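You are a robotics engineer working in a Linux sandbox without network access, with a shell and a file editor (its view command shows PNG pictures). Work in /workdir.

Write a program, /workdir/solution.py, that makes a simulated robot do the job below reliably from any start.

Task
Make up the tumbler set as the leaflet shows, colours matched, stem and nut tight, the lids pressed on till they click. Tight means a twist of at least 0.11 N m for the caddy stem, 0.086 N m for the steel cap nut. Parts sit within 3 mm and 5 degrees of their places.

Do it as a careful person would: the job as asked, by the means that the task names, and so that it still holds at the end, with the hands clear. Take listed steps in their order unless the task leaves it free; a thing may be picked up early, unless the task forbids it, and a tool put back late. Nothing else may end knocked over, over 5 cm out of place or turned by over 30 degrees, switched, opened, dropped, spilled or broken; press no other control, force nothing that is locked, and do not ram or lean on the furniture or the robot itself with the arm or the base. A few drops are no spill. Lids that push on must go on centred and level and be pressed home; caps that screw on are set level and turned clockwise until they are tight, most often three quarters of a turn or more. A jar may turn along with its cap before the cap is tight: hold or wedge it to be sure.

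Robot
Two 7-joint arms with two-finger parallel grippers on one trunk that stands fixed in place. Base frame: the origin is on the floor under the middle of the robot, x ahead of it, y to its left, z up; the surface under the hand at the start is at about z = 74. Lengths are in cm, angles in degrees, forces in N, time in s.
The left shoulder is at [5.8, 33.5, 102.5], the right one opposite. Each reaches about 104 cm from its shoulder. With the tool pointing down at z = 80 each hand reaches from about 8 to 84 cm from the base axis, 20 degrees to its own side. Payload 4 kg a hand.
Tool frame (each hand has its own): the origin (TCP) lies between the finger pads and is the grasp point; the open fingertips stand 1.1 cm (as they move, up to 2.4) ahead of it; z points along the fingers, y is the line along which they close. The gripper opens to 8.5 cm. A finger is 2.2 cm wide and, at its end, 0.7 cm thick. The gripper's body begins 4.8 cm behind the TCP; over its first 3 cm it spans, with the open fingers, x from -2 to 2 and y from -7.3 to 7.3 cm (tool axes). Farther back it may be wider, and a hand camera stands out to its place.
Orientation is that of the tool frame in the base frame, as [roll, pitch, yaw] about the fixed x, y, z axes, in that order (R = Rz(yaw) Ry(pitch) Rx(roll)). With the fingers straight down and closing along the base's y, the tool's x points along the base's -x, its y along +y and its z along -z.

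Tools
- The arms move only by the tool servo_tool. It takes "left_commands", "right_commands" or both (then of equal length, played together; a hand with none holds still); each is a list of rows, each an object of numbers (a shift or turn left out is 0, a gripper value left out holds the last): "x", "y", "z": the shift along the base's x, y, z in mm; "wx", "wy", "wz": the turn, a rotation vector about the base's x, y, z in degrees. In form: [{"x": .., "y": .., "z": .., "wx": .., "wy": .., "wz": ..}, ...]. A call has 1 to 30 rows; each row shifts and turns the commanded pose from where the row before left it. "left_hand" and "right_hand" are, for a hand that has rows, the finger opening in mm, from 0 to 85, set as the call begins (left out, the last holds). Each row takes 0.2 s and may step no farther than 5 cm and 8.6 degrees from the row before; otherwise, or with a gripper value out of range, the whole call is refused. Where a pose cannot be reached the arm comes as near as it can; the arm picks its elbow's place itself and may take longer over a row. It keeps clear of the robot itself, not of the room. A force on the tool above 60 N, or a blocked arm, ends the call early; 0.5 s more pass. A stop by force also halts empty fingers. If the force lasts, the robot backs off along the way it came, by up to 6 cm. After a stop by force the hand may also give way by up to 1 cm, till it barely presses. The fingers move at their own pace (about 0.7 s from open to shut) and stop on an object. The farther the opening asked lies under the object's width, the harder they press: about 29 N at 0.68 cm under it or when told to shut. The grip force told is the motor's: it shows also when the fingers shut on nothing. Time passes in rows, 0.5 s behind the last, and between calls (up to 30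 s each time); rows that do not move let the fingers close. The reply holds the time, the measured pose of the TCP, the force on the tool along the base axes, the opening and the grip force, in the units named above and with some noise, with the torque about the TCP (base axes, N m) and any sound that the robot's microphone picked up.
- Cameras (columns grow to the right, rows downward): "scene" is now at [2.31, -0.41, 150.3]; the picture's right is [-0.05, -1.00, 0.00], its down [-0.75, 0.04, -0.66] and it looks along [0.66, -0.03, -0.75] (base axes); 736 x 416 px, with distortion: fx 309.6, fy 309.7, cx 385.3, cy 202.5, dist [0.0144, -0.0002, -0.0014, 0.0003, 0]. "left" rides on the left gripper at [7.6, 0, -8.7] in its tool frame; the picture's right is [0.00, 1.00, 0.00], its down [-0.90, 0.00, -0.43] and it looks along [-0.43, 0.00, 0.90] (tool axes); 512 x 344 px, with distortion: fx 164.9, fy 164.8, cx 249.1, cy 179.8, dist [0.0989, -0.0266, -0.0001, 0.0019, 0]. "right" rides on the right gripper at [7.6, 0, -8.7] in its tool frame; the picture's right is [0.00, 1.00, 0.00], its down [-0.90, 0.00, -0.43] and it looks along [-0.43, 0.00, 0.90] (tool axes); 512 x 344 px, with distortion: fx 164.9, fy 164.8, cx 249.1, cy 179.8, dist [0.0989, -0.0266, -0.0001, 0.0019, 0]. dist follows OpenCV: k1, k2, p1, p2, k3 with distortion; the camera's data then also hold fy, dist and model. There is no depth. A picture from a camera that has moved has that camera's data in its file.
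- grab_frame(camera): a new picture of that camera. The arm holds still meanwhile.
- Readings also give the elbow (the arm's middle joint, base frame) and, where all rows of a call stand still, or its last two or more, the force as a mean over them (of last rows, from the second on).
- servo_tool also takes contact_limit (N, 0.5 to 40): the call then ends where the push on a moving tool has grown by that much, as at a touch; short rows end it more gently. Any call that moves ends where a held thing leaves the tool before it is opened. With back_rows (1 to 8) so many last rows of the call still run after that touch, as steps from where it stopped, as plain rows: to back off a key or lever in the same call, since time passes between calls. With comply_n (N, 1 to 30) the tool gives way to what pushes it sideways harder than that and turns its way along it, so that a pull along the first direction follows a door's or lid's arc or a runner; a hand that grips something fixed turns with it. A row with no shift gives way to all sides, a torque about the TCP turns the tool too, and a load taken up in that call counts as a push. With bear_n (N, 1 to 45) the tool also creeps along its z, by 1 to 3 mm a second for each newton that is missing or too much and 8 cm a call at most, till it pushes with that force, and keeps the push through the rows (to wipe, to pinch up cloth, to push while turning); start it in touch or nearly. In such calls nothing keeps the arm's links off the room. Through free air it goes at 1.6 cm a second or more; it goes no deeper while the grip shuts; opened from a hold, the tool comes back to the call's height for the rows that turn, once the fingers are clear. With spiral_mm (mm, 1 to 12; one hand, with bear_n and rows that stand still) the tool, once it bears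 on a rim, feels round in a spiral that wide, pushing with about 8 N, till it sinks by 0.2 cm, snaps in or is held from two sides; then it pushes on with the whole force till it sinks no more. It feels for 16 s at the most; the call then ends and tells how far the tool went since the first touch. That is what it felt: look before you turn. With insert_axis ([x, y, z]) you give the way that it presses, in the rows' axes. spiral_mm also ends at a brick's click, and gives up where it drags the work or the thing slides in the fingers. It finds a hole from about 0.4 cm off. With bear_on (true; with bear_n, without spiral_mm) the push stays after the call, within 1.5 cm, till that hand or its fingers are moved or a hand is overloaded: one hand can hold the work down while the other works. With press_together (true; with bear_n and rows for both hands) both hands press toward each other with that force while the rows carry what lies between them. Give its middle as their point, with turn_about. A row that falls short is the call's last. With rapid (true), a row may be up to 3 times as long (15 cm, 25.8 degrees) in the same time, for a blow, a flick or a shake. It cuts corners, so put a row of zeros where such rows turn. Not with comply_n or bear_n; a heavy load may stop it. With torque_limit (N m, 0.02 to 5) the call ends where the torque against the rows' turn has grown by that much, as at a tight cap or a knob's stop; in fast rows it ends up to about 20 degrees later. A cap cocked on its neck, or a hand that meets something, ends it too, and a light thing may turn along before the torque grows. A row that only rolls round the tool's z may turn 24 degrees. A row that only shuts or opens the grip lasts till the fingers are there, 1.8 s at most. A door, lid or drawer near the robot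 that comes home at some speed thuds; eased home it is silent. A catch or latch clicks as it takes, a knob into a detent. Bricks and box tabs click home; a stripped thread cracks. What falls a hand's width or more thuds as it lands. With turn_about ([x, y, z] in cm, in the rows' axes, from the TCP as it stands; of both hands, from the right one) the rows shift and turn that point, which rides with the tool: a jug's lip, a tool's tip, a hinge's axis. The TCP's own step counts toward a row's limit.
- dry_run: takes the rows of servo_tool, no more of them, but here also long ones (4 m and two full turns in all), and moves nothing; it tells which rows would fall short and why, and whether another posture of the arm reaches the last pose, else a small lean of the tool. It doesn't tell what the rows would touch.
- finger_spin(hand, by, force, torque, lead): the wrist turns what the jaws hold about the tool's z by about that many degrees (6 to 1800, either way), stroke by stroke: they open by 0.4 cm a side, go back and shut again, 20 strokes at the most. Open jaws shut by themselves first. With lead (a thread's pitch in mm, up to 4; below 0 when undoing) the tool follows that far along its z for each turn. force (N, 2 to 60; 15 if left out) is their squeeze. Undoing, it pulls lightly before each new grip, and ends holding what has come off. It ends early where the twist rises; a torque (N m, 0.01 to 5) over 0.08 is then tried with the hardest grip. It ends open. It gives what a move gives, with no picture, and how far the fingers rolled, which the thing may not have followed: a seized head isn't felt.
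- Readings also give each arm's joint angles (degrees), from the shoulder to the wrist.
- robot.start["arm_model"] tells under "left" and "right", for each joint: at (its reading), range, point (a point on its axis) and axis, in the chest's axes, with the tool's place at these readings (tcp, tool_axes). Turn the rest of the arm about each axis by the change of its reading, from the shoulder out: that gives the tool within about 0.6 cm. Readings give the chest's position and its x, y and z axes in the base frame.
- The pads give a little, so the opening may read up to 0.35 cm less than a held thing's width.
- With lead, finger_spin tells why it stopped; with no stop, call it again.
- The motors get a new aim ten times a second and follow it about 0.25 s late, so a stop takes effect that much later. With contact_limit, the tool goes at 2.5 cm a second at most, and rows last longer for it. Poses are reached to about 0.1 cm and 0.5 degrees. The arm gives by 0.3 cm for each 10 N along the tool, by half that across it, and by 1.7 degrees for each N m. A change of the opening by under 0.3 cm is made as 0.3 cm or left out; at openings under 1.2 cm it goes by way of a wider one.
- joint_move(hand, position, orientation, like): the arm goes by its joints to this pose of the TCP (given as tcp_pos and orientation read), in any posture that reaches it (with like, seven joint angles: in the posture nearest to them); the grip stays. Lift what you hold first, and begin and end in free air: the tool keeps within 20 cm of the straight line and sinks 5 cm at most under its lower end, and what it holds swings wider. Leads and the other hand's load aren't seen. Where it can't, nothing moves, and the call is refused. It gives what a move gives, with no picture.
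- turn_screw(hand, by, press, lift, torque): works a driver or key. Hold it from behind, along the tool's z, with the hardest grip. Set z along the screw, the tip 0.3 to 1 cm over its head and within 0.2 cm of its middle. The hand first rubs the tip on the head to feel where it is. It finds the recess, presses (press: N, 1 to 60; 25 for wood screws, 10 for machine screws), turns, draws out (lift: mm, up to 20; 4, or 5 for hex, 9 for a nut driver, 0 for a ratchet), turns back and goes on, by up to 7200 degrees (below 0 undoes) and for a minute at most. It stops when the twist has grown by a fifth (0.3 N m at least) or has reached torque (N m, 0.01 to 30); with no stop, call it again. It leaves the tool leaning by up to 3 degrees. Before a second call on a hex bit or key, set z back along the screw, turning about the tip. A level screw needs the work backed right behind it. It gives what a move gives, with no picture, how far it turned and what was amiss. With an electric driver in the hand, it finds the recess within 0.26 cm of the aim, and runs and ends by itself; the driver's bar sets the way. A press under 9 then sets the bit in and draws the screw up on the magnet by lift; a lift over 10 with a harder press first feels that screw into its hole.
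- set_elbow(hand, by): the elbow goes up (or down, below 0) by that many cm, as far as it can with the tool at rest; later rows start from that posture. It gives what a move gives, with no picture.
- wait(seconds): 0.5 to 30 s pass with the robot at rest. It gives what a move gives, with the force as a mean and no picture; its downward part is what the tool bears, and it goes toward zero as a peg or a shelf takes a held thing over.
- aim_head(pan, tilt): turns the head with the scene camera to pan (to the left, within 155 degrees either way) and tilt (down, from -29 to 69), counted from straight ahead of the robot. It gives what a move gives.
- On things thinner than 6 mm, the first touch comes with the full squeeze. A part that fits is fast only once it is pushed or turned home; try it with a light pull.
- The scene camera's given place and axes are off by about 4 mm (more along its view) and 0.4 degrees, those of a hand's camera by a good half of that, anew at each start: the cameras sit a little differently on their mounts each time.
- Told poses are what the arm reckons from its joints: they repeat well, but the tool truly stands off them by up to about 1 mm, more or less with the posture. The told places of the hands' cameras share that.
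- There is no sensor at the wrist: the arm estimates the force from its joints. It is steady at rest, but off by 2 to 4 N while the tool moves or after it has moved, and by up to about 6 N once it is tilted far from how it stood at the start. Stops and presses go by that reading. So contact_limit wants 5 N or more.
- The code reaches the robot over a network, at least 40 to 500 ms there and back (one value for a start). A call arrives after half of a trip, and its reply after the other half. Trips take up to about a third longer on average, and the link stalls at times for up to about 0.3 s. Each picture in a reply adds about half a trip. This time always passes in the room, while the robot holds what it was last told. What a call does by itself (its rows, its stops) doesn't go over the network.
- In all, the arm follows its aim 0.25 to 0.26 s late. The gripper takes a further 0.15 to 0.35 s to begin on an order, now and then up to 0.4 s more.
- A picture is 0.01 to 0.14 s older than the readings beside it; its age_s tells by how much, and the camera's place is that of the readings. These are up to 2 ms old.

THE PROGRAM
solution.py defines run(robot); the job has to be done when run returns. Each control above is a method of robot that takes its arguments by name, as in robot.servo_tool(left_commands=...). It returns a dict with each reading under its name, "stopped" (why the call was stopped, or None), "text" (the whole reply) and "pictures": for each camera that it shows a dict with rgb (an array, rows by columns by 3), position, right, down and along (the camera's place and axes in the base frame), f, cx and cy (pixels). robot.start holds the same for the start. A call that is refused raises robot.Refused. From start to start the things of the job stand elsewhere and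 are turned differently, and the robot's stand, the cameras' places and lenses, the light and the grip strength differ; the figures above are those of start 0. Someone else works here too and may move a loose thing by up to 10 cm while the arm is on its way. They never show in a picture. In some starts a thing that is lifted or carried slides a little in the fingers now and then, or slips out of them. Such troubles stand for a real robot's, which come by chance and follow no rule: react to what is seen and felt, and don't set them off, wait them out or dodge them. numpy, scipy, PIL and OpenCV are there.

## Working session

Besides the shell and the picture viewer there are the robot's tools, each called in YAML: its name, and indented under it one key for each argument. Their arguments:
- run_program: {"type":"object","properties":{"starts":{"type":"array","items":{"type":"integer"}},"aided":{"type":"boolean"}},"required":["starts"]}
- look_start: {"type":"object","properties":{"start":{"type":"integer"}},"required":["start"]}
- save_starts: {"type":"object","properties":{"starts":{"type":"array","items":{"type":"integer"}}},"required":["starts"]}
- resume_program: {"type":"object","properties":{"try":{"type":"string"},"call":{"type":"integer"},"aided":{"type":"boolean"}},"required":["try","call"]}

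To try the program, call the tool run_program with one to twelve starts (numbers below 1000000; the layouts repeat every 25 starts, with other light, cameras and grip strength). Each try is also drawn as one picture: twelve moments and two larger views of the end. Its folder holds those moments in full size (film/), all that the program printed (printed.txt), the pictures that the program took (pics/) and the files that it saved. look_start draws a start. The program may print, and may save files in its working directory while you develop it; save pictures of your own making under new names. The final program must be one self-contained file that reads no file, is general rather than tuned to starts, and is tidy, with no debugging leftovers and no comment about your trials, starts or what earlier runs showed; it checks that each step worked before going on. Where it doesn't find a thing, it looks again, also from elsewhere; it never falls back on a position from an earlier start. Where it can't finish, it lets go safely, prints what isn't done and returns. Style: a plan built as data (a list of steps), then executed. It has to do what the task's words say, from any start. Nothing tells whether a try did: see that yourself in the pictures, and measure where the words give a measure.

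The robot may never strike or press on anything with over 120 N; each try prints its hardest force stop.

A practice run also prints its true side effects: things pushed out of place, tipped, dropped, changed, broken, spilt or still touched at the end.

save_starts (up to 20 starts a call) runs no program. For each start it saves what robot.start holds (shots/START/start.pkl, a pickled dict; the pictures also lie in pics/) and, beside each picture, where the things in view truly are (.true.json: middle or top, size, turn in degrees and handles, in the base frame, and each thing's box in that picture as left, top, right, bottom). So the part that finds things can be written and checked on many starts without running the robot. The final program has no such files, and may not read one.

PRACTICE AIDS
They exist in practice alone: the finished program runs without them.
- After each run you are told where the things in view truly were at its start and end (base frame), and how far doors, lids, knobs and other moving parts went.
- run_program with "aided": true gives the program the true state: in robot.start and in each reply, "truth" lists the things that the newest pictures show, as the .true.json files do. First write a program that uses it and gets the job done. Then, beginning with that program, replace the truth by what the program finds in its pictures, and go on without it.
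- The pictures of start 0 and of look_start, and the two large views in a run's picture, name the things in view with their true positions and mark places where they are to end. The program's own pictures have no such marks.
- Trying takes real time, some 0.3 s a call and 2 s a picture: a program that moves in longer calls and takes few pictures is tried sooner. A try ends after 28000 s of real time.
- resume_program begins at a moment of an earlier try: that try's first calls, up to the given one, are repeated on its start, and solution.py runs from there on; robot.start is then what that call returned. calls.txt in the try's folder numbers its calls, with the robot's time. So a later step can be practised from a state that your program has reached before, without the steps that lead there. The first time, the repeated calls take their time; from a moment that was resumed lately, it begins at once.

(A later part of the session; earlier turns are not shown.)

View /tmp/end_hand.png

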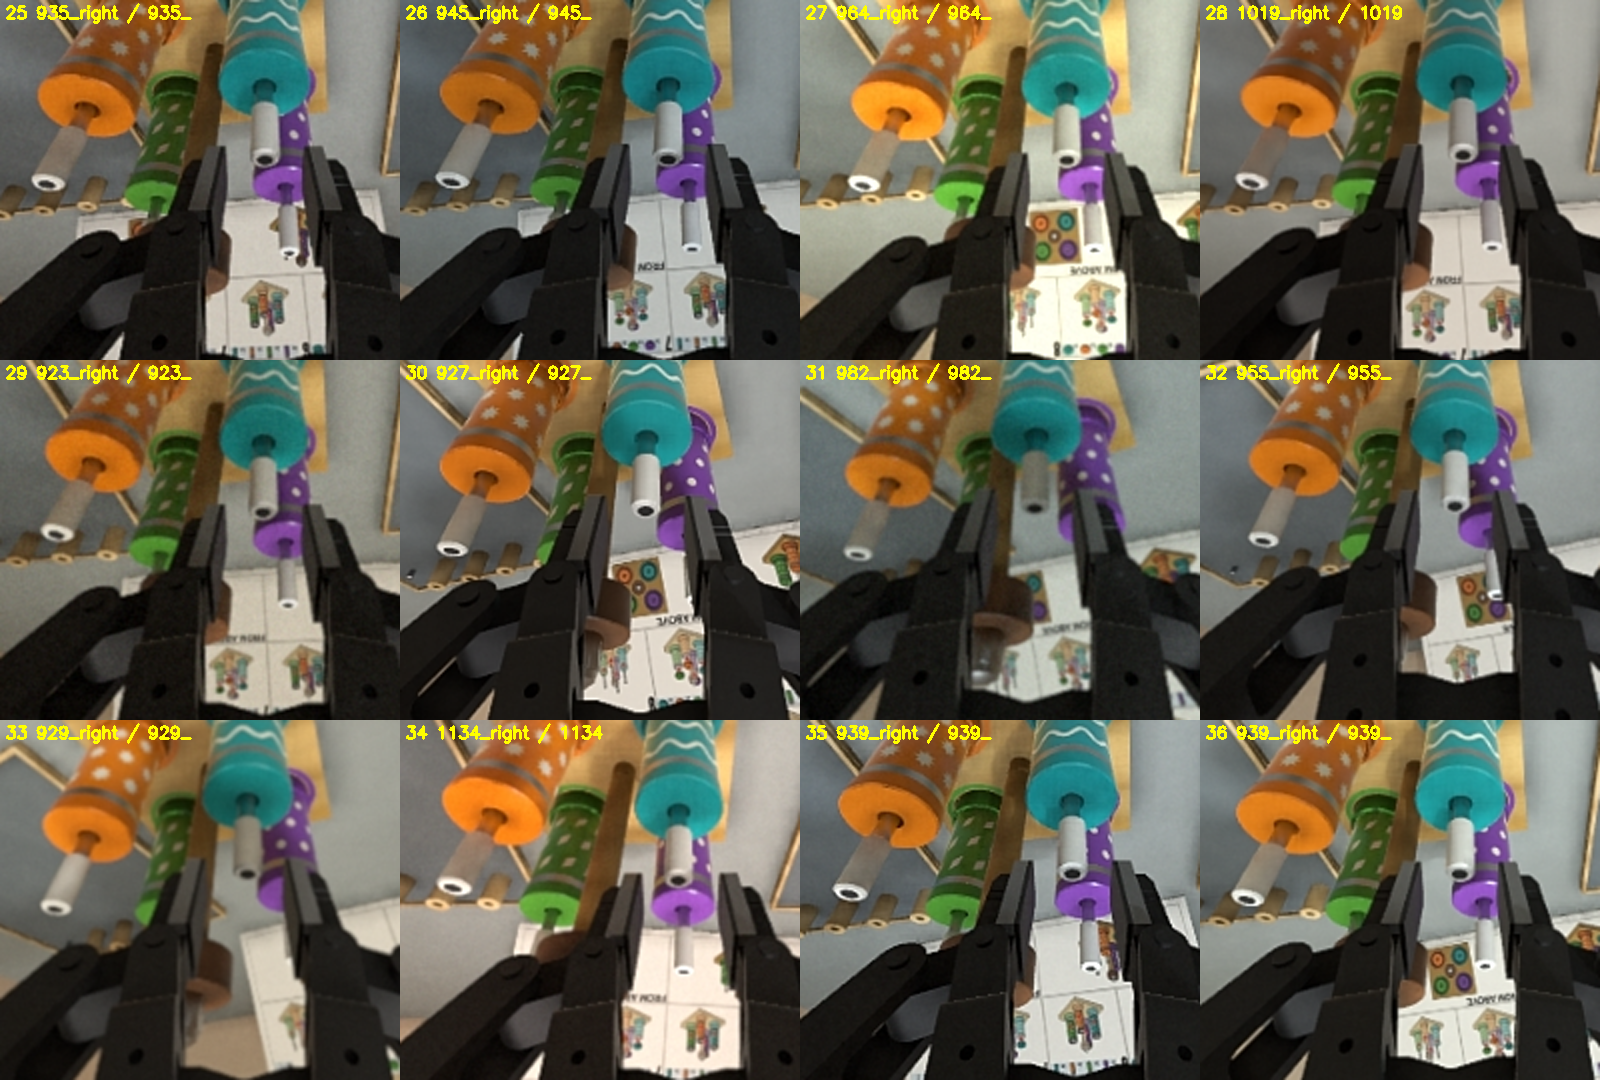

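View /tmp/end_scene.png

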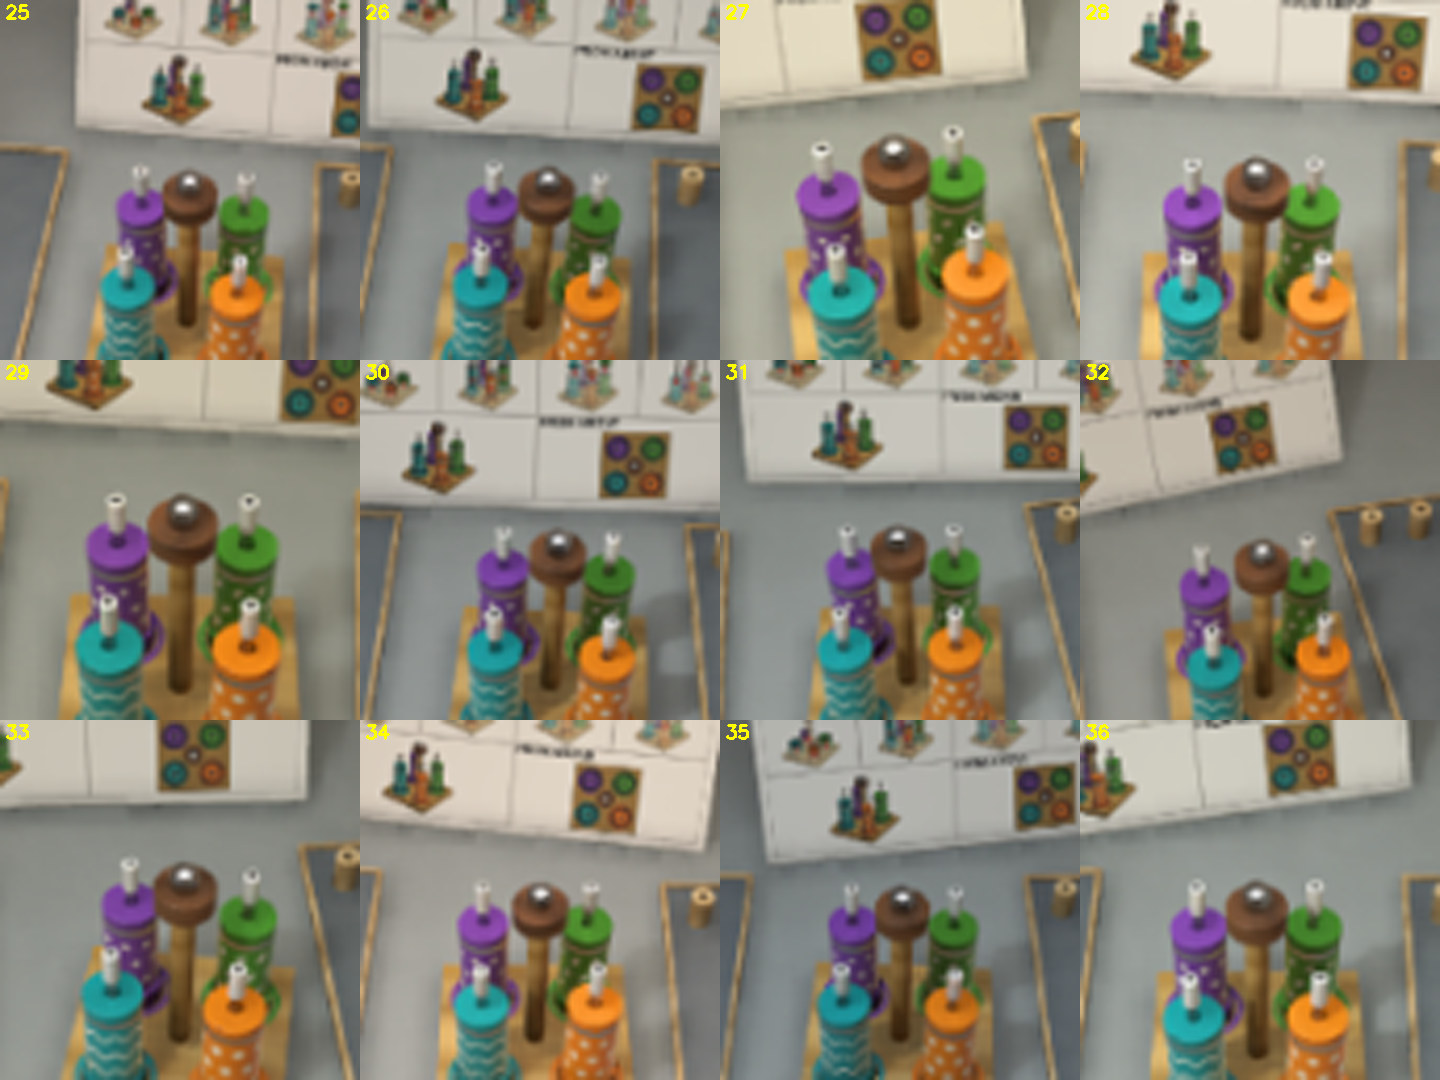

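run_program:
  starts: [37,38,39,40,41,42,43,44,45,46,47,48]

```text
start 37: the program ran to its end; ended at 1544 s after 906 calls; force stops 0; side effects: none; picture: runs/050_start37/film.png
truly, at the start (base frame, cm): tumbler caddy middle [65.8, -0.7, 75.6], turned -87.0 degrees; teal silicone boot middle [60.9, 33.5, 75.9], turned -90.0 degrees; teal tumbler middle [68.4, 25.5, 79.3], turned -90.0 degrees; steel straw middle [75.1, -18.0, 81.7], turned -90.0 degrees; orange silicone boot middle [53.4, 33.5, 75.9], turned -90.0 degrees; orange tumbler middle [76.1, 25.5, 79.3], turned -90.0 degrees; steel straw middle [75.1, -23.2, 81.7], turned -90.0 degrees; green silicone boot middle [60.9, 22.5, 75.9], turned -90.0 degrees; green tumbler middle [68.5, 35.0, 79.3], turned -179.0 degrees; steel straw middle [75.1, -28.4, 81.7], turned -90.0 degrees; purple silicone boot middle [53.4, 22.5, 75.9], turned -90.0 degrees; purple tumbler middle [76.1, 36.5, 79.3], turned -90.0 degrees; steel straw middle [75.1, -33.6, 81.7], turned -90.0 degrees; round caddy grip middle [69.3, -46.0, 74.9], turned -90.0 degrees; teal tumbler lid middle [57.0, -28.7, 75.4], turned -105.0 degrees; orange tumbler lid middle [63.3, -17.8, 75.4], turned -75.0 degrees
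truly, at the end (base frame, cm): tumbler caddy middle [58.0, -0.6, 75.6], turned -87.0 degrees; teal silicone boot middle [53.4, 3.6, 76.5], turned -121.0 degrees; teal tumbler middle [53.4, 3.6, 80.3], turned -127.0 degrees; steel straw middle [62.2, 4.1, 83.2], turned -170.0 degrees; orange silicone boot middle [53.8, -5.1, 76.5], turned -69.0 degrees; orange tumbler middle [53.8, -5.1, 80.3], turned -100.0 degrees; steel straw middle [62.7, -4.9, 83.2], turned -60.0 degrees; green silicone boot middle [62.7, -4.8, 76.5], turned -66.0 degrees; green tumbler middle [62.7, -4.9, 80.3], turned 141.0 degrees; steel straw middle [53.8, -5.1, 83.2], turned -47.0 degrees; purple silicone boot middle [62.2, 4.0, 76.5], turned -80.0 degrees; purple tumbler middle [62.3, 4.1, 80.3], turned 89.0 degrees; steel straw middle [53.4, 3.6, 83.2], turned -33.0 degrees; round caddy grip middle [58.0, -0.6, 92.0], turned -44.0 degrees; teal tumbler lid middle [53.4, 3.6, 85.3], turned -57.0 degrees; orange tumbler lid middle [53.8, -5.1, 85.3], turned -83.0 degrees
put the near left lid in: the teal lid slipped out of the fingers
The tumbler set is made up.

start 38: the program ran to its end; ended at 1606 s after 868 calls; force stops 0; side effects: none; picture: runs/050_start38/film.png
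truly, at the start (base frame, cm): tumbler caddy middle [67.6, 0.0, 75.6], turned -90.0 degrees; teal silicone boot middle [60.9, 33.5, 75.9], turned -90.0 degrees; teal tumbler middle [68.4, 25.5, 79.3], turned -90.0 degrees; steel straw middle [76.2, -16.8, 81.7], turned -96.0 degrees; orange silicone boot middle [52.4, 32.2, 75.9], turned -85.0 degrees; orange tumbler middle [76.1, 25.5, 79.3], turned -90.0 degrees; steel straw middle [75.7, -22.0, 81.7], turned -96.0 degrees; green silicone boot middle [60.9, 22.5, 75.9], turned -90.0 degrees; green tumbler middle [68.4, 36.5, 79.3], turned -90.0 degrees; steel straw middle [75.2, -27.2, 81.7], turned -96.0 degrees; purple silicone boot middle [53.4, 22.5, 75.9], turned -90.0 degrees; purple tumbler middle [74.9, 38.2, 79.3], turned -52.0 degrees; steel straw middle [74.7, -32.3, 81.7], turned -96.0 degrees; round caddy grip middle [60.6, -30.8, 75.5], turned -43.0 degrees; teal tumbler lid middle [69.3, -23.7, 75.4], turned 143.0 degrees; orange tumbler lid middle [68.8, -15.2, 75.4], turned 135.0 degrees
truly, at the end (base frame, cm): tumbler caddy middle [57.9, -0.1, 75.6], turned -90.0 degrees; teal silicone boot middle [53.4, 4.4, 76.5], turned -125.0 degrees; teal tumbler middle [53.4, 4.4, 80.3], turned -125.0 degrees; steel straw middle [62.4, 4.3, 83.2], turned 179.0 degrees; orange silicone boot middle [53.5, -4.5, 76.5], turned -47.0 degrees; orange tumbler middle [53.5, -4.5, 80.3], turned -107.0 degrees; steel straw middle [62.4, -4.3, 83.2], turned -53.0 degrees; green silicone boot middle [62.3, -4.4, 76.5], turned -79.0 degrees; green tumbler middle [62.4, -4.4, 80.3], turned -113.0 degrees; steel straw middle [53.4, -4.6, 83.2], turned -45.0 degrees; purple silicone boot middle [62.4, 4.3, 76.5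], turned -88.0 degrees; purple tumbler middle [62.4, 4.3, 80.3], turned 130.0 degrees; steel straw middle [53.3, 4.5, 83.2], turned -39.0 degrees; round caddy grip middle [57.8, -0.1, 92.0], turned -35.0 degrees; teal tumbler lid middle [53.4, 4.4, 85.3], turned 176.0 degrees; orange tumbler lid middle [53.5, -4.5, 85.3], turned 165.0 degrees
The tumbler set is made up.

start 39: the program ran to its end; ended at 442 s after 243 calls; force stops 2, the hardest at 68 N; side effects: none; picture: runs/050_start39/film.png
truly, at the start (base frame, cm): tumbler caddy middle [67.6, -10.0, 75.6], turned -90.0 degrees; teal silicone boot middle [60.9, 23.5, 75.9], turned -90.0 degrees; teal tumbler middle [68.4, 15.5, 79.3], turned -90.0 degrees; steel straw middle [74.9, -28.6, 81.7], turned -94.0 degrees; orange silicone boot middle [53.1, 28.7, 75.9], turned -118.0 degrees; orange tumbler middle [83.5, 15.4, 78.7], turned 101.0 degrees; steel straw middle [74.6, -33.8, 81.7], turned -94.0 degrees; green silicone boot middle [60.9, 12.5, 75.9], turned -90.0 degrees; green tumbler middle [67.1, 26.3, 79.3], turned -79.0 degrees; steel straw middle [74.2, -38.9, 81.7], turned -94.0 degrees; purple silicone boot middle [53.9, 11.7, 75.9], turned 112.0 degrees; purple tumbler middle [76.1, 26.5, 79.3], turned -90.0 degrees; steel straw middle [73.9, -44.1, 81.7], turned -94.0 degrees; round caddy grip middle [67.0, -49.3, 75.5], turned 7.0 degrees; teal tumbler lid middle [64.2, -41.1, 75.4], turned -86.0 degrees; orange tumbler lid middle [61.8, -29.2, 75.4], turned -94.0 degrees
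truly, at the end (base frame, cm): tumbler caddy middle [58.0, -10.0, 75.6], turned -90.0 degrees; teal silicone boot middle [60.9, 23.5, 75.9], turned -90.0 degrees; teal tumbler middle [68.4, 15.5, 79.3], turned -90.0 degrees; steel straw middle [71.1, -30.8, 81.7], turned -98.0 degrees; orange silicone boot middle [53.1, 28.7, 75.9], turned -118.0 degrees; orange tumbler middle [83.5, 15.4, 78.7], turned 101.0 degrees; steel straw middle [70.5, -36.0, 81.7], turned -96.0 degrees; green silicone boot middle [60.9, 12.5, 75.9], turned -90.0 degrees; green tumbler middle [67.1, 26.3, 79.3], turned -79.0 degrees; steel straw middle [69.8, -41.1, 81.7], turned -95.0 degrees; purple silicone boot middle [53.9, 11.7, 75.9], turned 112.0 degrees; purple tumbler middle [76.1, 26.5, 79.3], turned -90.0 degrees; steel straw middle [69.2, -46.3, 81.7], turned -97.0 degrees; round caddy grip middle [57.9, -10.0, 92.0], turned 51.0 degrees; teal tumbler lid middle [59.7, -42.6, 75.4], turned -90.0 degrees; orange tumbler lid middle [58.1, -30.6, 75.4], turned -98.0 degrees
set the cap nut on: the right hand did not get through: out of reach
set the cap nut on: the right hand did not get through: stopped in row 2 (right hand): the force on the tool passed its limit at 64 N (the readings are from after the stop); the commanded pose is now the measured one
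set the cap nut on: the right hand did not get through: out of reach
set the cap nut on: the right hand did not get through: stopped in row 2 (right hand): the force on the tool passed its limit at 68 N (the readings are from after the stop); the commanded pose is now the measured one
set the cap nut on: the right hand did not get through: out of reach
set the cap nut on: the right hand did not get through: stopped in row 2 (right hand): the arm was blocked (hand on something outside); the commanded pose is now the measured one
Not done: set the cap nut on; screw the cap nut tight; put the far left boot in; put the far right boot in; put the near right boot in; put the near left boot in; put the far left tumbler in; put the far right tumbler in; put the near right tumbler in; put the near left tumbler in; put the far left lid in; press the far left lid till it clicks; put the far right lid in; press the far right lid till it clicks; put the near right lid in; press the near right lid till it clicks; put the near left lid in; press the near left lid till it clicks; put the far left straw in; put the far right straw in; put the near right straw in; put the near left straw in; take the hands away

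start 40: the program ran to its end; ended at 1514 s after 837 calls; force stops 0; side effects: none; picture: runs/050_start40/film.png
truly, at the start (base frame, cm): tumbler caddy middle [64.7, 2.2, 75.6], turned -88.0 degrees; teal silicone boot middle [60.9, 38.5, 75.9], turned -90.0 degrees; teal tumbler middle [69.9, 30.1, 79.3], turned -102.0 degrees; steel straw middle [75.1, -13.0, 81.7], turned -90.0 degrees; orange silicone boot middle [52.4, 34.6, 75.9], turned 177.0 degrees; orange tumbler middle [76.1, 30.5, 79.3], turned -90.0 degrees; steel straw middle [75.1, -18.2, 81.7], turned -90.0 degrees; green silicone boot middle [60.9, 27.5, 75.9], turned -90.0 degrees; green tumbler middle [68.7, 36.8, 79.3], turned -122.0 degrees; steel straw middle [75.1, -23.4, 81.7], turned -90.0 degrees; purple silicone boot middle [53.4, 27.5, 75.9], turned -90.0 degrees; purple tumbler middle [76.3, 44.9, 79.3], turned 125.0 degrees; steel straw middle [75.1, -28.6, 81.7], turned -90.0 degrees; round caddy grip middle [68.9, -27.6, 75.5], turned -63.0 degrees; teal tumbler lid middle [51.8, -40.3, 75.0], turned 142.0 degrees; orange tumbler lid middle [68.1, -13.1, 75.4], turned -48.0 degrees
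truly, at the end (base frame, cm): tumbler caddy middle [58.1, 2.2, 75.6], turned -89.0 degrees; teal silicone boot middle [53.6, 6.6, 76.5], turned -130.0 degrees; teal tumbler middle [53.6, 6.6, 80.3], turned -138.0 degrees; steel straw middle [62.5, 6.8, 83.2], turned -166.0 degrees; orange silicone boot middle [53.8, -2.2, 76.5], turned -142.0 degrees; orange tumbler middle [53.8, -2.2, 80.3], turned -80.0 degrees; steel straw middle [62.7, -2.2, 83.2], turned -54.0 degrees; green silicone boot middle [62.6, -2.1, 76.5], turned -73.0 degrees; green tumbler middle [62.7, -2.2, 80.3], turned -146.0 degrees; steel straw middle [53.7, -2.2, 83.2], turned -51.0 degrees; purple silicone boot middle [62.4, 6.7, 76.5], turned 2.0 degrees; purple tumbler middle [62.5, 6.7, 80.3], turned 48.0 degrees; steel straw middle [53.6, 6.6, 83.2], turned -41.0 degrees; round caddy grip middle [58.0, 2.1, 92.0], turned -35.0 degrees; teal tumbler lid middle [53.6, 6.6, 85.3], turned 159.0 degrees; orange tumbler lid middle [53.8, -2.2, 85.3], turned -30.0 degrees
The tumbler set is made up.

start 41: the program ran to its end; ended at 1593 s after 894 calls; force stops 0; side effects: none; picture: runs/050_start41/film.png
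truly, at the start (base frame, cm): tumbler caddy middle [67.6, -5.0, 75.6], turned -90.0 degrees; teal silicone boot middle [61.6, 35.0, 75.9], turned -86.0 degrees; teal tumbler middle [68.4, 20.5, 79.3], turned -90.0 degrees; steel straw middle [76.5, -22.5, 81.7], turned -93.0 degrees; orange silicone boot middle [53.5, 34.7, 75.9], turned 78.0 degrees; orange tumbler middle [76.1, 20.5, 79.3], turned -90.0 degrees; steel straw middle [76.2, -27.7, 81.7], turned -93.0 degrees; green silicone boot middle [60.9, 17.5, 75.9], turned -90.0 degrees; green tumbler middle [54.4, 26.4, 79.3], turned -57.0 degrees; steel straw middle [75.9, -32.9, 81.7], turned -93.0 degrees; purple silicone boot middle [53.3, 13.1, 75.9], turned 48.0 degrees; purple tumbler middle [74.4, 30.1, 79.3], turned -104.0 degrees; steel straw middle [75.6, -38.0, 81.7], turned -93.0 degrees; round caddy grip middle [70.1, -50.8, 74.9], turned -180.0 degrees; teal tumbler lid middle [60.5, -35.9, 75.4], turned 174.0 degrees; orange tumbler lid middle [64.5, -22.8, 75.4], turned -162.0 degrees
truly, at the end (base frame, cm): tumbler caddy middle [57.9, -5.0, 75.6], turned -91.0 degrees; teal silicone boot middle [53.7, -0.5, 76.5], turned -80.0 degrees; teal tumbler middle [53.7, -0.5, 80.3], turned -118.0 degrees; steel straw middle [62.5, -0.6, 83.2], turned -14.0 degrees; orange silicone boot middle [53.5, -9.3, 76.5], turned 103.0 degrees; orange tumbler middle [53.5, -9.3, 80.3], turned -103.0 degrees; steel straw middle [62.3, -9.3, 83.2], turned -45.0 degrees; green silicone boot middle [62.3, -9.4, 76.5], turned -69.0 degrees; green tumbler middle [62.3, -9.4, 80.3], turned 34.0 degrees; steel straw middle [53.4, -9.3, 83.2], turned -40.0 degrees; purple silicone boot middle [62.5, -0.7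, 76.5], turned 62.0 degrees; purple tumbler middle [62.5, -0.6, 80.3], turned -146.0 degrees; steel straw middle [53.7, -0.5, 83.2], turned -54.0 degrees; round caddy grip middle [57.9, -4.9, 92.0], turned -135.0 degrees; teal tumbler lid middle [53.7, -0.5, 85.3], turned -157.0 degrees; orange tumbler lid middle [53.5, -9.3, 85.3], turned -42.0 degrees
The tumbler set is made up.

start 42: the program ran to its end; ended at 1591 s after 937 calls; force stops 0; side effects: none; picture: runs/050_start42/film.png
truly, at the start (base frame, cm): tumbler caddy middle [65.5, -8.5, 75.6], turned -85.0 degrees; teal silicone boot middle [60.9, 33.6, 75.9], turned 11.0 degrees; teal tumbler middle [68.4, 20.5, 79.3], turned -90.0 degrees; steel straw middle [75.1, -23.0, 81.7], turned -90.0 degrees; orange silicone boot middle [52.3, 30.2, 75.9], turned -5.0 degrees; orange tumbler middle [76.1, 20.5, 79.3], turned -90.0 degrees; steel straw middle [75.1, -28.2, 81.7], turned -90.0 degrees; green silicone boot middle [60.9, 17.5, 75.9], turned -90.0 degrees; green tumbler middle [68.6, 28.5, 79.3], turned 25.0 degrees; steel straw middle [75.1, -33.4, 81.7], turned -90.0 degrees; purple silicone boot middle [52.1, 16.2, 75.9], turned -90.0 degrees; purple tumbler middle [76.1, 31.5, 79.3], turned -90.0 degrees; steel straw middle [75.1, -38.6, 81.7], turned -90.0 degrees; round caddy grip middle [64.1, -26.1, 75.5], turned 173.0 degrees; teal tumbler lid middle [64.4, -51.0, 74.8], turned -9.0 degrees; orange tumbler lid middle [57.9, -22.6, 75.4], turned -172.0 degrees
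truly, at the end (base frame, cm): tumbler caddy middle [58.0, -8.3, 75.6], turned -85.0 degrees; teal silicone boot middle [53.2, -4.3, 76.5], turned -19.0 degrees; teal tumbler middle [53.3, -4.2, 80.3], turned -123.0 degrees; steel straw middle [62.2, -3.4, 83.2], turned -131.0 degrees; orange silicone boot middle [54.1, -13.1, 76.5], turned 34.0 degrees; orange tumbler middle [54.1, -13.1, 80.3], turned -102.0 degrees; steel straw middle [62.7, -12.2, 83.2], turned -41.0 degrees; green silicone boot middle [62.7, -12.2, 76.5], turned -67.0 degrees; green tumbler middle [62.8, -12.2, 80.3], turned -56.0 degrees; steel straw middle [54.1, -13.1, 83.2], turned -38.0 degrees; purple silicone boot middle [62.1, -3.5, 76.5], turned -16.0 degrees; purple tumbler middle [62.1, -3.5, 80.3], turned 97.0 degrees; steel straw middle [53.2, -4.2, 83.2], turned -41.0 degrees; round caddy grip middle [58.0, -8.4, 92.0], turned 167.0 degrees; teal tumbler lid middle [53.3, -4.2, 85.3], turned 45.0 degrees; orange tumbler lid middle [54.1, -13.1, 85.3], turned -161.0 degrees
put the far left lid in: the purple lid slipped out of the fingers
The tumbler set is made up.

start 43: the program ran to its end; ended at 1974 s after 942 calls; force stops 0; side effects: none; picture: runs/050_start43/film.png
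truly, at the start (base frame, cm): tumbler caddy middle [66.6, -1.6, 75.6], turned -96.0 degrees; teal silicone boot middle [76.3, 36.3, 75.9], turned 120.0 degrees; teal tumbler middle [68.4, 25.5, 79.3], turned -90.0 degrees; steel straw middle [75.1, -18.0, 81.7], turned -90.0 degrees; orange silicone boot middle [53.4, 33.5, 75.9], turned -90.0 degrees; orange tumbler middle [76.1, 25.5, 79.3], turned -90.0 degrees; steel straw middle [75.1, -23.2, 81.7], turned -90.0 degrees; green silicone boot middle [60.9, 22.5, 75.9], turned -90.0 degrees; green tumbler middle [67.9, 38.9, 79.3], turned -177.0 degrees; steel straw middle [75.1, -28.4, 81.7], turned -90.0 degrees; purple silicone boot middle [62.0, 29.4, 75.9], turned 11.0 degrees; purple tumbler middle [54.3, 40.9, 79.3], turned -109.0 degrees; steel straw middle [75.1, -33.6, 81.7], turned -90.0 degrees; round caddy grip middle [69.9, -40.5, 75.5], turned 169.0 degrees; teal tumbler lid middle [68.5, -30.4, 75.4], turned -112.0 degrees; orange tumbler lid middle [60.2, -19.2, 75.4], turned 134.0 degrees
truly, at the end (base frame, cm): tumbler caddy middle [58.0, -1.6, 75.6], turned -96.0 degrees; teal silicone boot middle [54.0, 3.3, 76.5], turned 51.0 degrees; teal tumbler middle [54.0, 3.4, 80.3], turned -129.0 degrees; steel straw middle [62.8, 2.3, 83.2], turned -20.0 degrees; orange silicone boot middle [53.1, -5.5, 76.5], turned -105.0 degrees; orange tumbler middle [53.1, -5.5, 80.3], turned -99.0 degrees; steel straw middle [61.9, -6.3, 83.2], turned -50.0 degrees; green silicone boot middle [61.9, -6.4, 76.5], turned -80.0 degrees; green tumbler middle [61.9, -6.4, 80.3], turned 50.0 degrees; steel straw middle [53.1, -5.5, 83.2], turned -43.0 degrees; purple silicone boot middle [62.8, 2.4, 76.5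], turned -11.0 degrees; purple tumbler middle [62.8, 2.4, 80.3], turned -138.0 degrees; steel straw middle [54.0, 3.4, 83.2], turned -43.0 degrees; round caddy grip middle [58.0, -1.6, 92.0], turned -155.0 degrees; teal tumbler lid middle [54.0, 3.4, 85.3], turned -95.0 degrees; orange tumbler lid middle [53.1, -5.5, 85.3], turned -155.0 degrees
find the kit and draw the caddy near: the caddy's rings are not where they were seen
find the kit and draw the caddy near: the caddy's rings are not where they were seen
put the far right lid in: the green lid slipped out of the fingers
The tumbler set is made up.

start 44: the program ran to its end; ended at 1861 s after 909 calls; force stops 0; side effects: none; picture: runs/050_start44/film.png
truly, at the start (base frame, cm): tumbler caddy middle [64.5, -0.2, 75.6], turned -90.0 degrees; teal silicone boot middle [76.2, 34.6, 75.9], turned 127.0 degrees; teal tumbler middle [68.4, 25.5, 79.3], turned -90.0 degrees; steel straw middle [75.1, -18.0, 81.7], turned -90.0 degrees; orange silicone boot middle [60.6, 40.0, 75.9], turned -83.0 degrees; orange tumbler middle [76.1, 25.5, 79.3], turned -90.0 degrees; steel straw middle [75.1, -23.2, 81.7], turned -90.0 degrees; green silicone boot middle [60.9, 22.5, 75.9], turned -90.0 degrees; green tumbler middle [61.9, 33.2, 79.3], turned 174.0 degrees; steel straw middle [75.1, -28.4, 81.7], turned -90.0 degrees; purple silicone boot middle [52.2, 19.3, 75.9], turned 138.0 degrees; purple tumbler middle [54.3, 29.5, 79.3], turned 100.0 degrees; steel straw middle [75.1, -33.6, 81.7], turned -90.0 degrees; round caddy grip middle [65.7, -46.0, 74.9], turned 17.0 degrees; teal tumbler lid middle [68.3, -33.4, 75.4], turned 21.0 degrees; orange tumbler lid middle [63.7, -17.8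, 75.4], turned -119.0 degrees
truly, at the end (base frame, cm): tumbler caddy middle [58.1, -0.2, 75.6], turned -91.0 degrees; teal silicone boot middle [53.7, 4.3, 76.5], turned 128.0 degrees; teal tumbler middle [53.7, 4.4, 80.3], turned -126.0 degrees; steel straw middle [62.6, 4.3, 83.2], turned -138.0 degrees; orange silicone boot middle [53.7, -4.6, 76.5], turned 80.0 degrees; orange tumbler middle [53.7, -4.6, 80.3], turned -101.0 degrees; steel straw middle [62.4, -4.6, 83.2], turned -61.0 degrees; green silicone boot middle [62.5, -4.6, 76.5], turned -81.0 degrees; green tumbler middle [62.5, -4.6, 80.3], turned 154.0 degrees; steel straw middle [53.7, -4.6, 83.2], turned -42.0 degrees; purple silicone boot middle [62.6, 4.2, 76.5], turned 151.0 degrees; purple tumbler middle [62.6, 4.2, 80.3], turned 87.0 degrees; steel straw middle [53.7, 4.3, 83.2], turned -37.0 degrees; round caddy grip middle [58.0, -0.3, 92.0], turned 61.0 degrees; teal tumbler lid middle [53.7, 4.4, 85.3], turned 14.0 degrees; orange tumbler lid middle [53.7, -4.6, 85.3], turned -123.0 degrees
The tumbler set is made up.

start 45: the program ran to its end; ended at 1733 s after 944 calls; force stops 0; side effects: none; picture: runs/050_start45/film.png
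truly, at the start (base frame, cm): tumbler caddy middle [67.1, -6.6, 75.6], turned -90.0 degrees; teal silicone boot middle [60.9, 28.5, 75.9], turned -90.0 degrees; teal tumbler middle [68.4, 20.5, 79.3], turned -90.0 degrees; steel straw middle [73.9, -21.9, 81.7], turned -94.0 degrees; orange silicone boot middle [53.4, 28.5, 75.9], turned -90.0 degrees; orange tumbler middle [76.1, 20.5, 79.3], turned -90.0 degrees; steel straw middle [73.6, -27.1, 81.7], turned -94.0 degrees; green silicone boot middle [61.6, 19.9, 75.9], turned -66.0 degrees; green tumbler middle [69.8, 29.5, 79.3], turned -144.0 degrees; steel straw middle [73.2, -32.3, 81.7], turned -94.0 degrees; purple silicone boot middle [53.4, 17.5, 75.9], turned -90.0 degrees; purple tumbler middle [77.3, 34.6, 79.3], turned 60.0 degrees; steel straw middle [72.9, -37.5, 81.7], turned -94.0 degrees; round caddy grip middle [57.0, -37.1, 75.5], turned 14.0 degrees; teal tumbler lid middle [51.2, -27.1, 75.4], turned 174.0 degrees; orange tumbler lid middle [61.2, -21.0, 75.4], turned 43.0 degrees
truly, at the end (base frame, cm): tumbler caddy middle [57.9, -6.6, 75.6], turned -90.0 degrees; teal silicone boot middle [53.4, -2.2, 76.5], turned 150.0 degrees; teal tumbler middle [53.4, -2.1, 80.3], turned -119.0 degrees; steel straw middle [62.4, -2.1, 83.2], turned -98.0 degrees; orange silicone boot middle [53.5, -11.1, 76.5], turned -79.0 degrees; orange tumbler middle [53.5, -11.1, 80.3], turned -100.0 degrees; steel straw middle [62.3, -11.0, 83.2], turned -70.0 degrees; green silicone boot middle [62.3, -11.0, 76.5], turned 37.0 degrees; green tumbler middle [62.3, -11.0, 80.3], turned 172.0 degrees; steel straw middle [53.5, -11.1, 83.2], turned -51.0 degrees; purple silicone boot middle [62.3, -2.1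, 76.5], turned -74.0 degrees; purple tumbler middle [62.4, -2.1, 80.3], turned 19.0 degrees; steel straw middle [53.3, -2.1, 83.2], turned -36.0 degrees; round caddy grip middle [57.9, -6.6, 92.0], turned 30.0 degrees; teal tumbler lid middle [53.4, -2.1, 85.3], turned 175.0 degrees; orange tumbler lid middle [53.5, -11.1, 85.3], turned 37.0 degrees
find the kit and draw the caddy near: the caddy's rings are not where they were seen
put the near right boot in: the orange boot slipped out of the fingers
put the near left boot in: the teal boot slipped out of the fingers
The tumbler set is made up.

start 46: the program ran to its end; ended at 2474 s after 1312 calls; force stops 0; side effects: none; picture: runs/050_start46/film.png
truly, at the start (base frame, cm): tumbler caddy middle [67.6, 5.0, 75.6], turned -90.0 degrees; teal silicone boot middle [61.7, 40.7, 75.9], turned -162.0 degrees; teal tumbler middle [68.4, 30.5, 79.3], turned -90.0 degrees; steel straw middle [76.0, -11.9, 81.7], turned -95.0 degrees; orange silicone boot middle [52.1, 34.4, 75.9], turned 92.0 degrees; orange tumbler middle [76.1, 30.5, 79.3], turned -90.0 degrees; steel straw middle [75.5, -17.1, 81.7], turned -95.0 degrees; green silicone boot middle [60.9, 27.5, 75.9], turned -90.0 degrees; green tumbler middle [53.4, 45.1, 79.3], turned -24.0 degrees; steel straw middle [75.1, -22.3, 81.7], turned -95.0 degrees; purple silicone boot middle [53.3, 25.9, 75.9], turned 133.0 degrees; purple tumbler middle [74.9, 42.7, 79.3], turned -31.0 degrees; steel straw middle [74.6, -27.5, 81.7], turned -95.0 degrees; round caddy grip middle [64.5, -41.1, 74.9], turned -41.0 degrees; teal tumbler lid middle [65.0, -31.7, 75.4], turned 104.0 degrees; orange tumbler lid middle [62.9, -12.3, 75.4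], turned -95.0 degrees
truly, at the end (base frame, cm): tumbler caddy middle [57.9, 4.9, 75.6], turned -90.0 degrees; teal silicone boot middle [53.5, 9.4, 76.5], turned 105.0 degrees; teal tumbler middle [53.5, 9.4, 80.3], turned -123.0 degrees; steel straw middle [62.5, 9.3, 83.2], turned -170.0 degrees; orange silicone boot middle [53.5, 0.6, 76.5], turned -8.0 degrees; orange tumbler middle [53.5, 0.6, 80.3], turned -91.0 degrees; steel straw middle [62.4, 0.6, 83.2], turned -63.0 degrees; green silicone boot middle [62.4, 0.5, 76.5], turned -78.0 degrees; green tumbler middle [62.4, 0.5, 80.3], turned -36.0 degrees; steel straw middle [53.4, 0.7, 83.2], turned -47.0 degrees; purple silicone boot middle [62.4, 9.3, 76.5], turned 132.0 degrees; purple tumbler middle [62.5, 9.3, 80.3], turned 111.0 degrees; steel straw middle [53.5, 9.4, 83.2], turned -49.0 degrees; round caddy grip middle [57.9, 4.9, 92.0], turned -14.0 degrees; teal tumbler lid middle [53.5, 9.4, 85.3], turned 134.0 degrees; orange tumbler lid middle [53.5, 0.6, 85.3], turned 31.0 degrees
put the far left tumbler in: the purple tumbler is not to be found
put the far left tumbler in: the purple boot has left its seat
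put the far left tumbler in: the purple boot has left its seat
put the far left tumbler in: the purple boot has left its seat
put the far left lid in: the purple tumbler has left its seat
The tumbler set is made up.

start 47: the program ran to its end; ended at 1857 s after 891 calls; force stops 0; side effects: none; picture: runs/050_start47/film.png
truly, at the start (base frame, cm): tumbler caddy middle [67.6, -10.0, 75.6], turned -90.0 degrees; teal silicone boot middle [60.9, 23.5, 75.9], turned -90.0 degrees; teal tumbler middle [68.4, 15.5, 79.3], turned -90.0 degrees; steel straw middle [74.3, -25.1, 81.7], turned -87.0 degrees; orange silicone boot middle [53.4, 23.5, 75.9], turned -90.0 degrees; orange tumbler middle [76.1, 15.5, 79.3], turned -90.0 degrees; steel straw middle [74.6, -30.3, 81.7], turned -87.0 degrees; green silicone boot middle [61.9, 15.8, 75.9], turned 159.0 degrees; green tumbler middle [68.3, 28.8, 79.3], turned 20.0 degrees; steel straw middle [74.8, -35.5, 81.7], turned -87.0 degrees; purple silicone boot middle [53.4, 12.5, 75.9], turned -90.0 degrees; purple tumbler middle [77.2, 29.4, 79.3], turned -172.0 degrees; steel straw middle [75.0, -40.7, 81.7], turned -87.0 degrees; round caddy grip middle [66.0, -45.1, 75.5], turned -7.0 degrees; teal tumbler lid middle [65.4, -37.1, 75.4], turned -155.0 degrees; orange tumbler lid middle [69.6, -24.2, 75.4], turned -156.0 degrees
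truly, at the end (base frame, cm): tumbler caddy middle [58.0, -10.0, 75.6], turned -90.0 degrees; teal silicone boot middle [53.6, -5.6, 76.5], turned -114.0 degrees; teal tumbler middle [53.6, -5.6, 80.3], turned -116.0 degrees; steel straw middle [62.4, -5.5, 83.2], turned -100.0 degrees; orange silicone boot middle [53.5, -14.5, 76.5], turned -79.0 degrees; orange tumbler middle [53.5, -14.4, 80.3], turned -122.0 degrees; steel straw middle [62.4, -14.4, 83.2], turned -50.0 degrees; green silicone boot middle [62.4, -14.4, 76.5], turned -136.0 degrees; green tumbler middle [62.4, -14.4, 80.3], turned -29.0 degrees; steel straw middle [53.4, -14.4, 83.2], turned -48.0 degrees; purple silicone boot middle [62.4, -5.6, 76.5], turned -73.0 degrees; purple tumbler middle [62.4, -5.6, 80.3], turned 36.0 degrees; steel straw middle [53.5, -5.6, 83.2], turned -41.0 degrees; round caddy grip middle [58.0, -10.1, 92.0], turned -35.0 degrees; teal tumbler lid middle [53.6, -5.6, 85.3], turned -121.0 degrees; orange tumbler lid middle [53.5, -14.4, 85.3], turned -133.0 degrees
The tumbler set is made up.

start 48: the program ran to its end; ended at 1480 s after 874 calls; force stops 0; side effects: none; picture: runs/050_start48/film.png
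truly, at the start (base frame, cm): tumbler caddy middle [64.4, -1.7, 75.6], turned -102.0 degrees; teal silicone boot middle [53.7, 40.5, 75.9], turned 12.0 degrees; teal tumbler middle [68.4, 25.5, 79.3], turned -90.0 degrees; steel straw middle [73.5, -17.3, 81.7], turned -87.0 degrees; orange silicone boot middle [59.0, 32.0, 75.9], turned -158.0 degrees; orange tumbler middle [76.1, 25.5, 79.3], turned -90.0 degrees; steel straw middle [73.7, -22.5, 81.7], turned -87.0 degrees; green silicone boot middle [60.9, 22.5, 75.9], turned -90.0 degrees; green tumbler middle [67.4, 38.4, 79.3], turned -97.0 degrees; steel straw middle [74.0, -27.7, 81.7], turned -87.0 degrees; purple silicone boot middle [53.4, 22.5, 75.9], turned -90.0 degrees; purple tumbler middle [73.9, 40.3, 79.3], turned -7.0 degrees; steel straw middle [74.3, -32.9, 81.7], turned -87.0 degrees; round caddy grip middle [67.6, -25.2, 75.5], turned 13.0 degrees; teal tumbler lid middle [66.9, -38.7, 75.4], turned -5.0 degrees; orange tumbler lid middle [67.1, -16.7, 75.4], turned -103.0 degrees
truly, at the end (base frame, cm): tumbler caddy middle [58.0, -1.4, 75.6], turned -104.0 degrees; teal silicone boot middle [54.8, 4.0, 76.5], turned -27.0 degrees; teal tumbler middle [54.8, 4.1, 80.3], turned -119.0 degrees; steel straw middle [63.3, 1.7, 83.2], turned -23.0 degrees; orange silicone boot middle [52.7, -4.5, 76.5], turned -178.0 degrees; orange tumbler middle [52.6, -4.5, 80.3], turned -106.0 degrees; steel straw middle [61.3, -6.7, 83.2], turned 61.0 degrees; green silicone boot middle [61.3, -6.7, 76.5], turned -88.0 degrees; green tumbler middle [61.3, -6.7, 80.3], turned -125.0 degrees; steel straw middle [52.6, -4.5, 83.2], turned -47.0 degrees; purple silicone boot middle [63.3, 1.8, 76.5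], turned -65.0 degrees; purple tumbler middle [63.3, 1.8, 80.3], turned -122.0 degrees; steel straw middle [54.8, 4.1, 83.2], turned -51.0 degrees; round caddy grip middle [58.0, -1.3, 92.0], turned 24.0 degrees; teal tumbler lid middle [54.8, 4.1, 85.3], turned 39.0 degrees; orange tumbler lid middle [52.6, -4.4, 85.3], turned -79.0 degrees
The tumbler set is made up.
```

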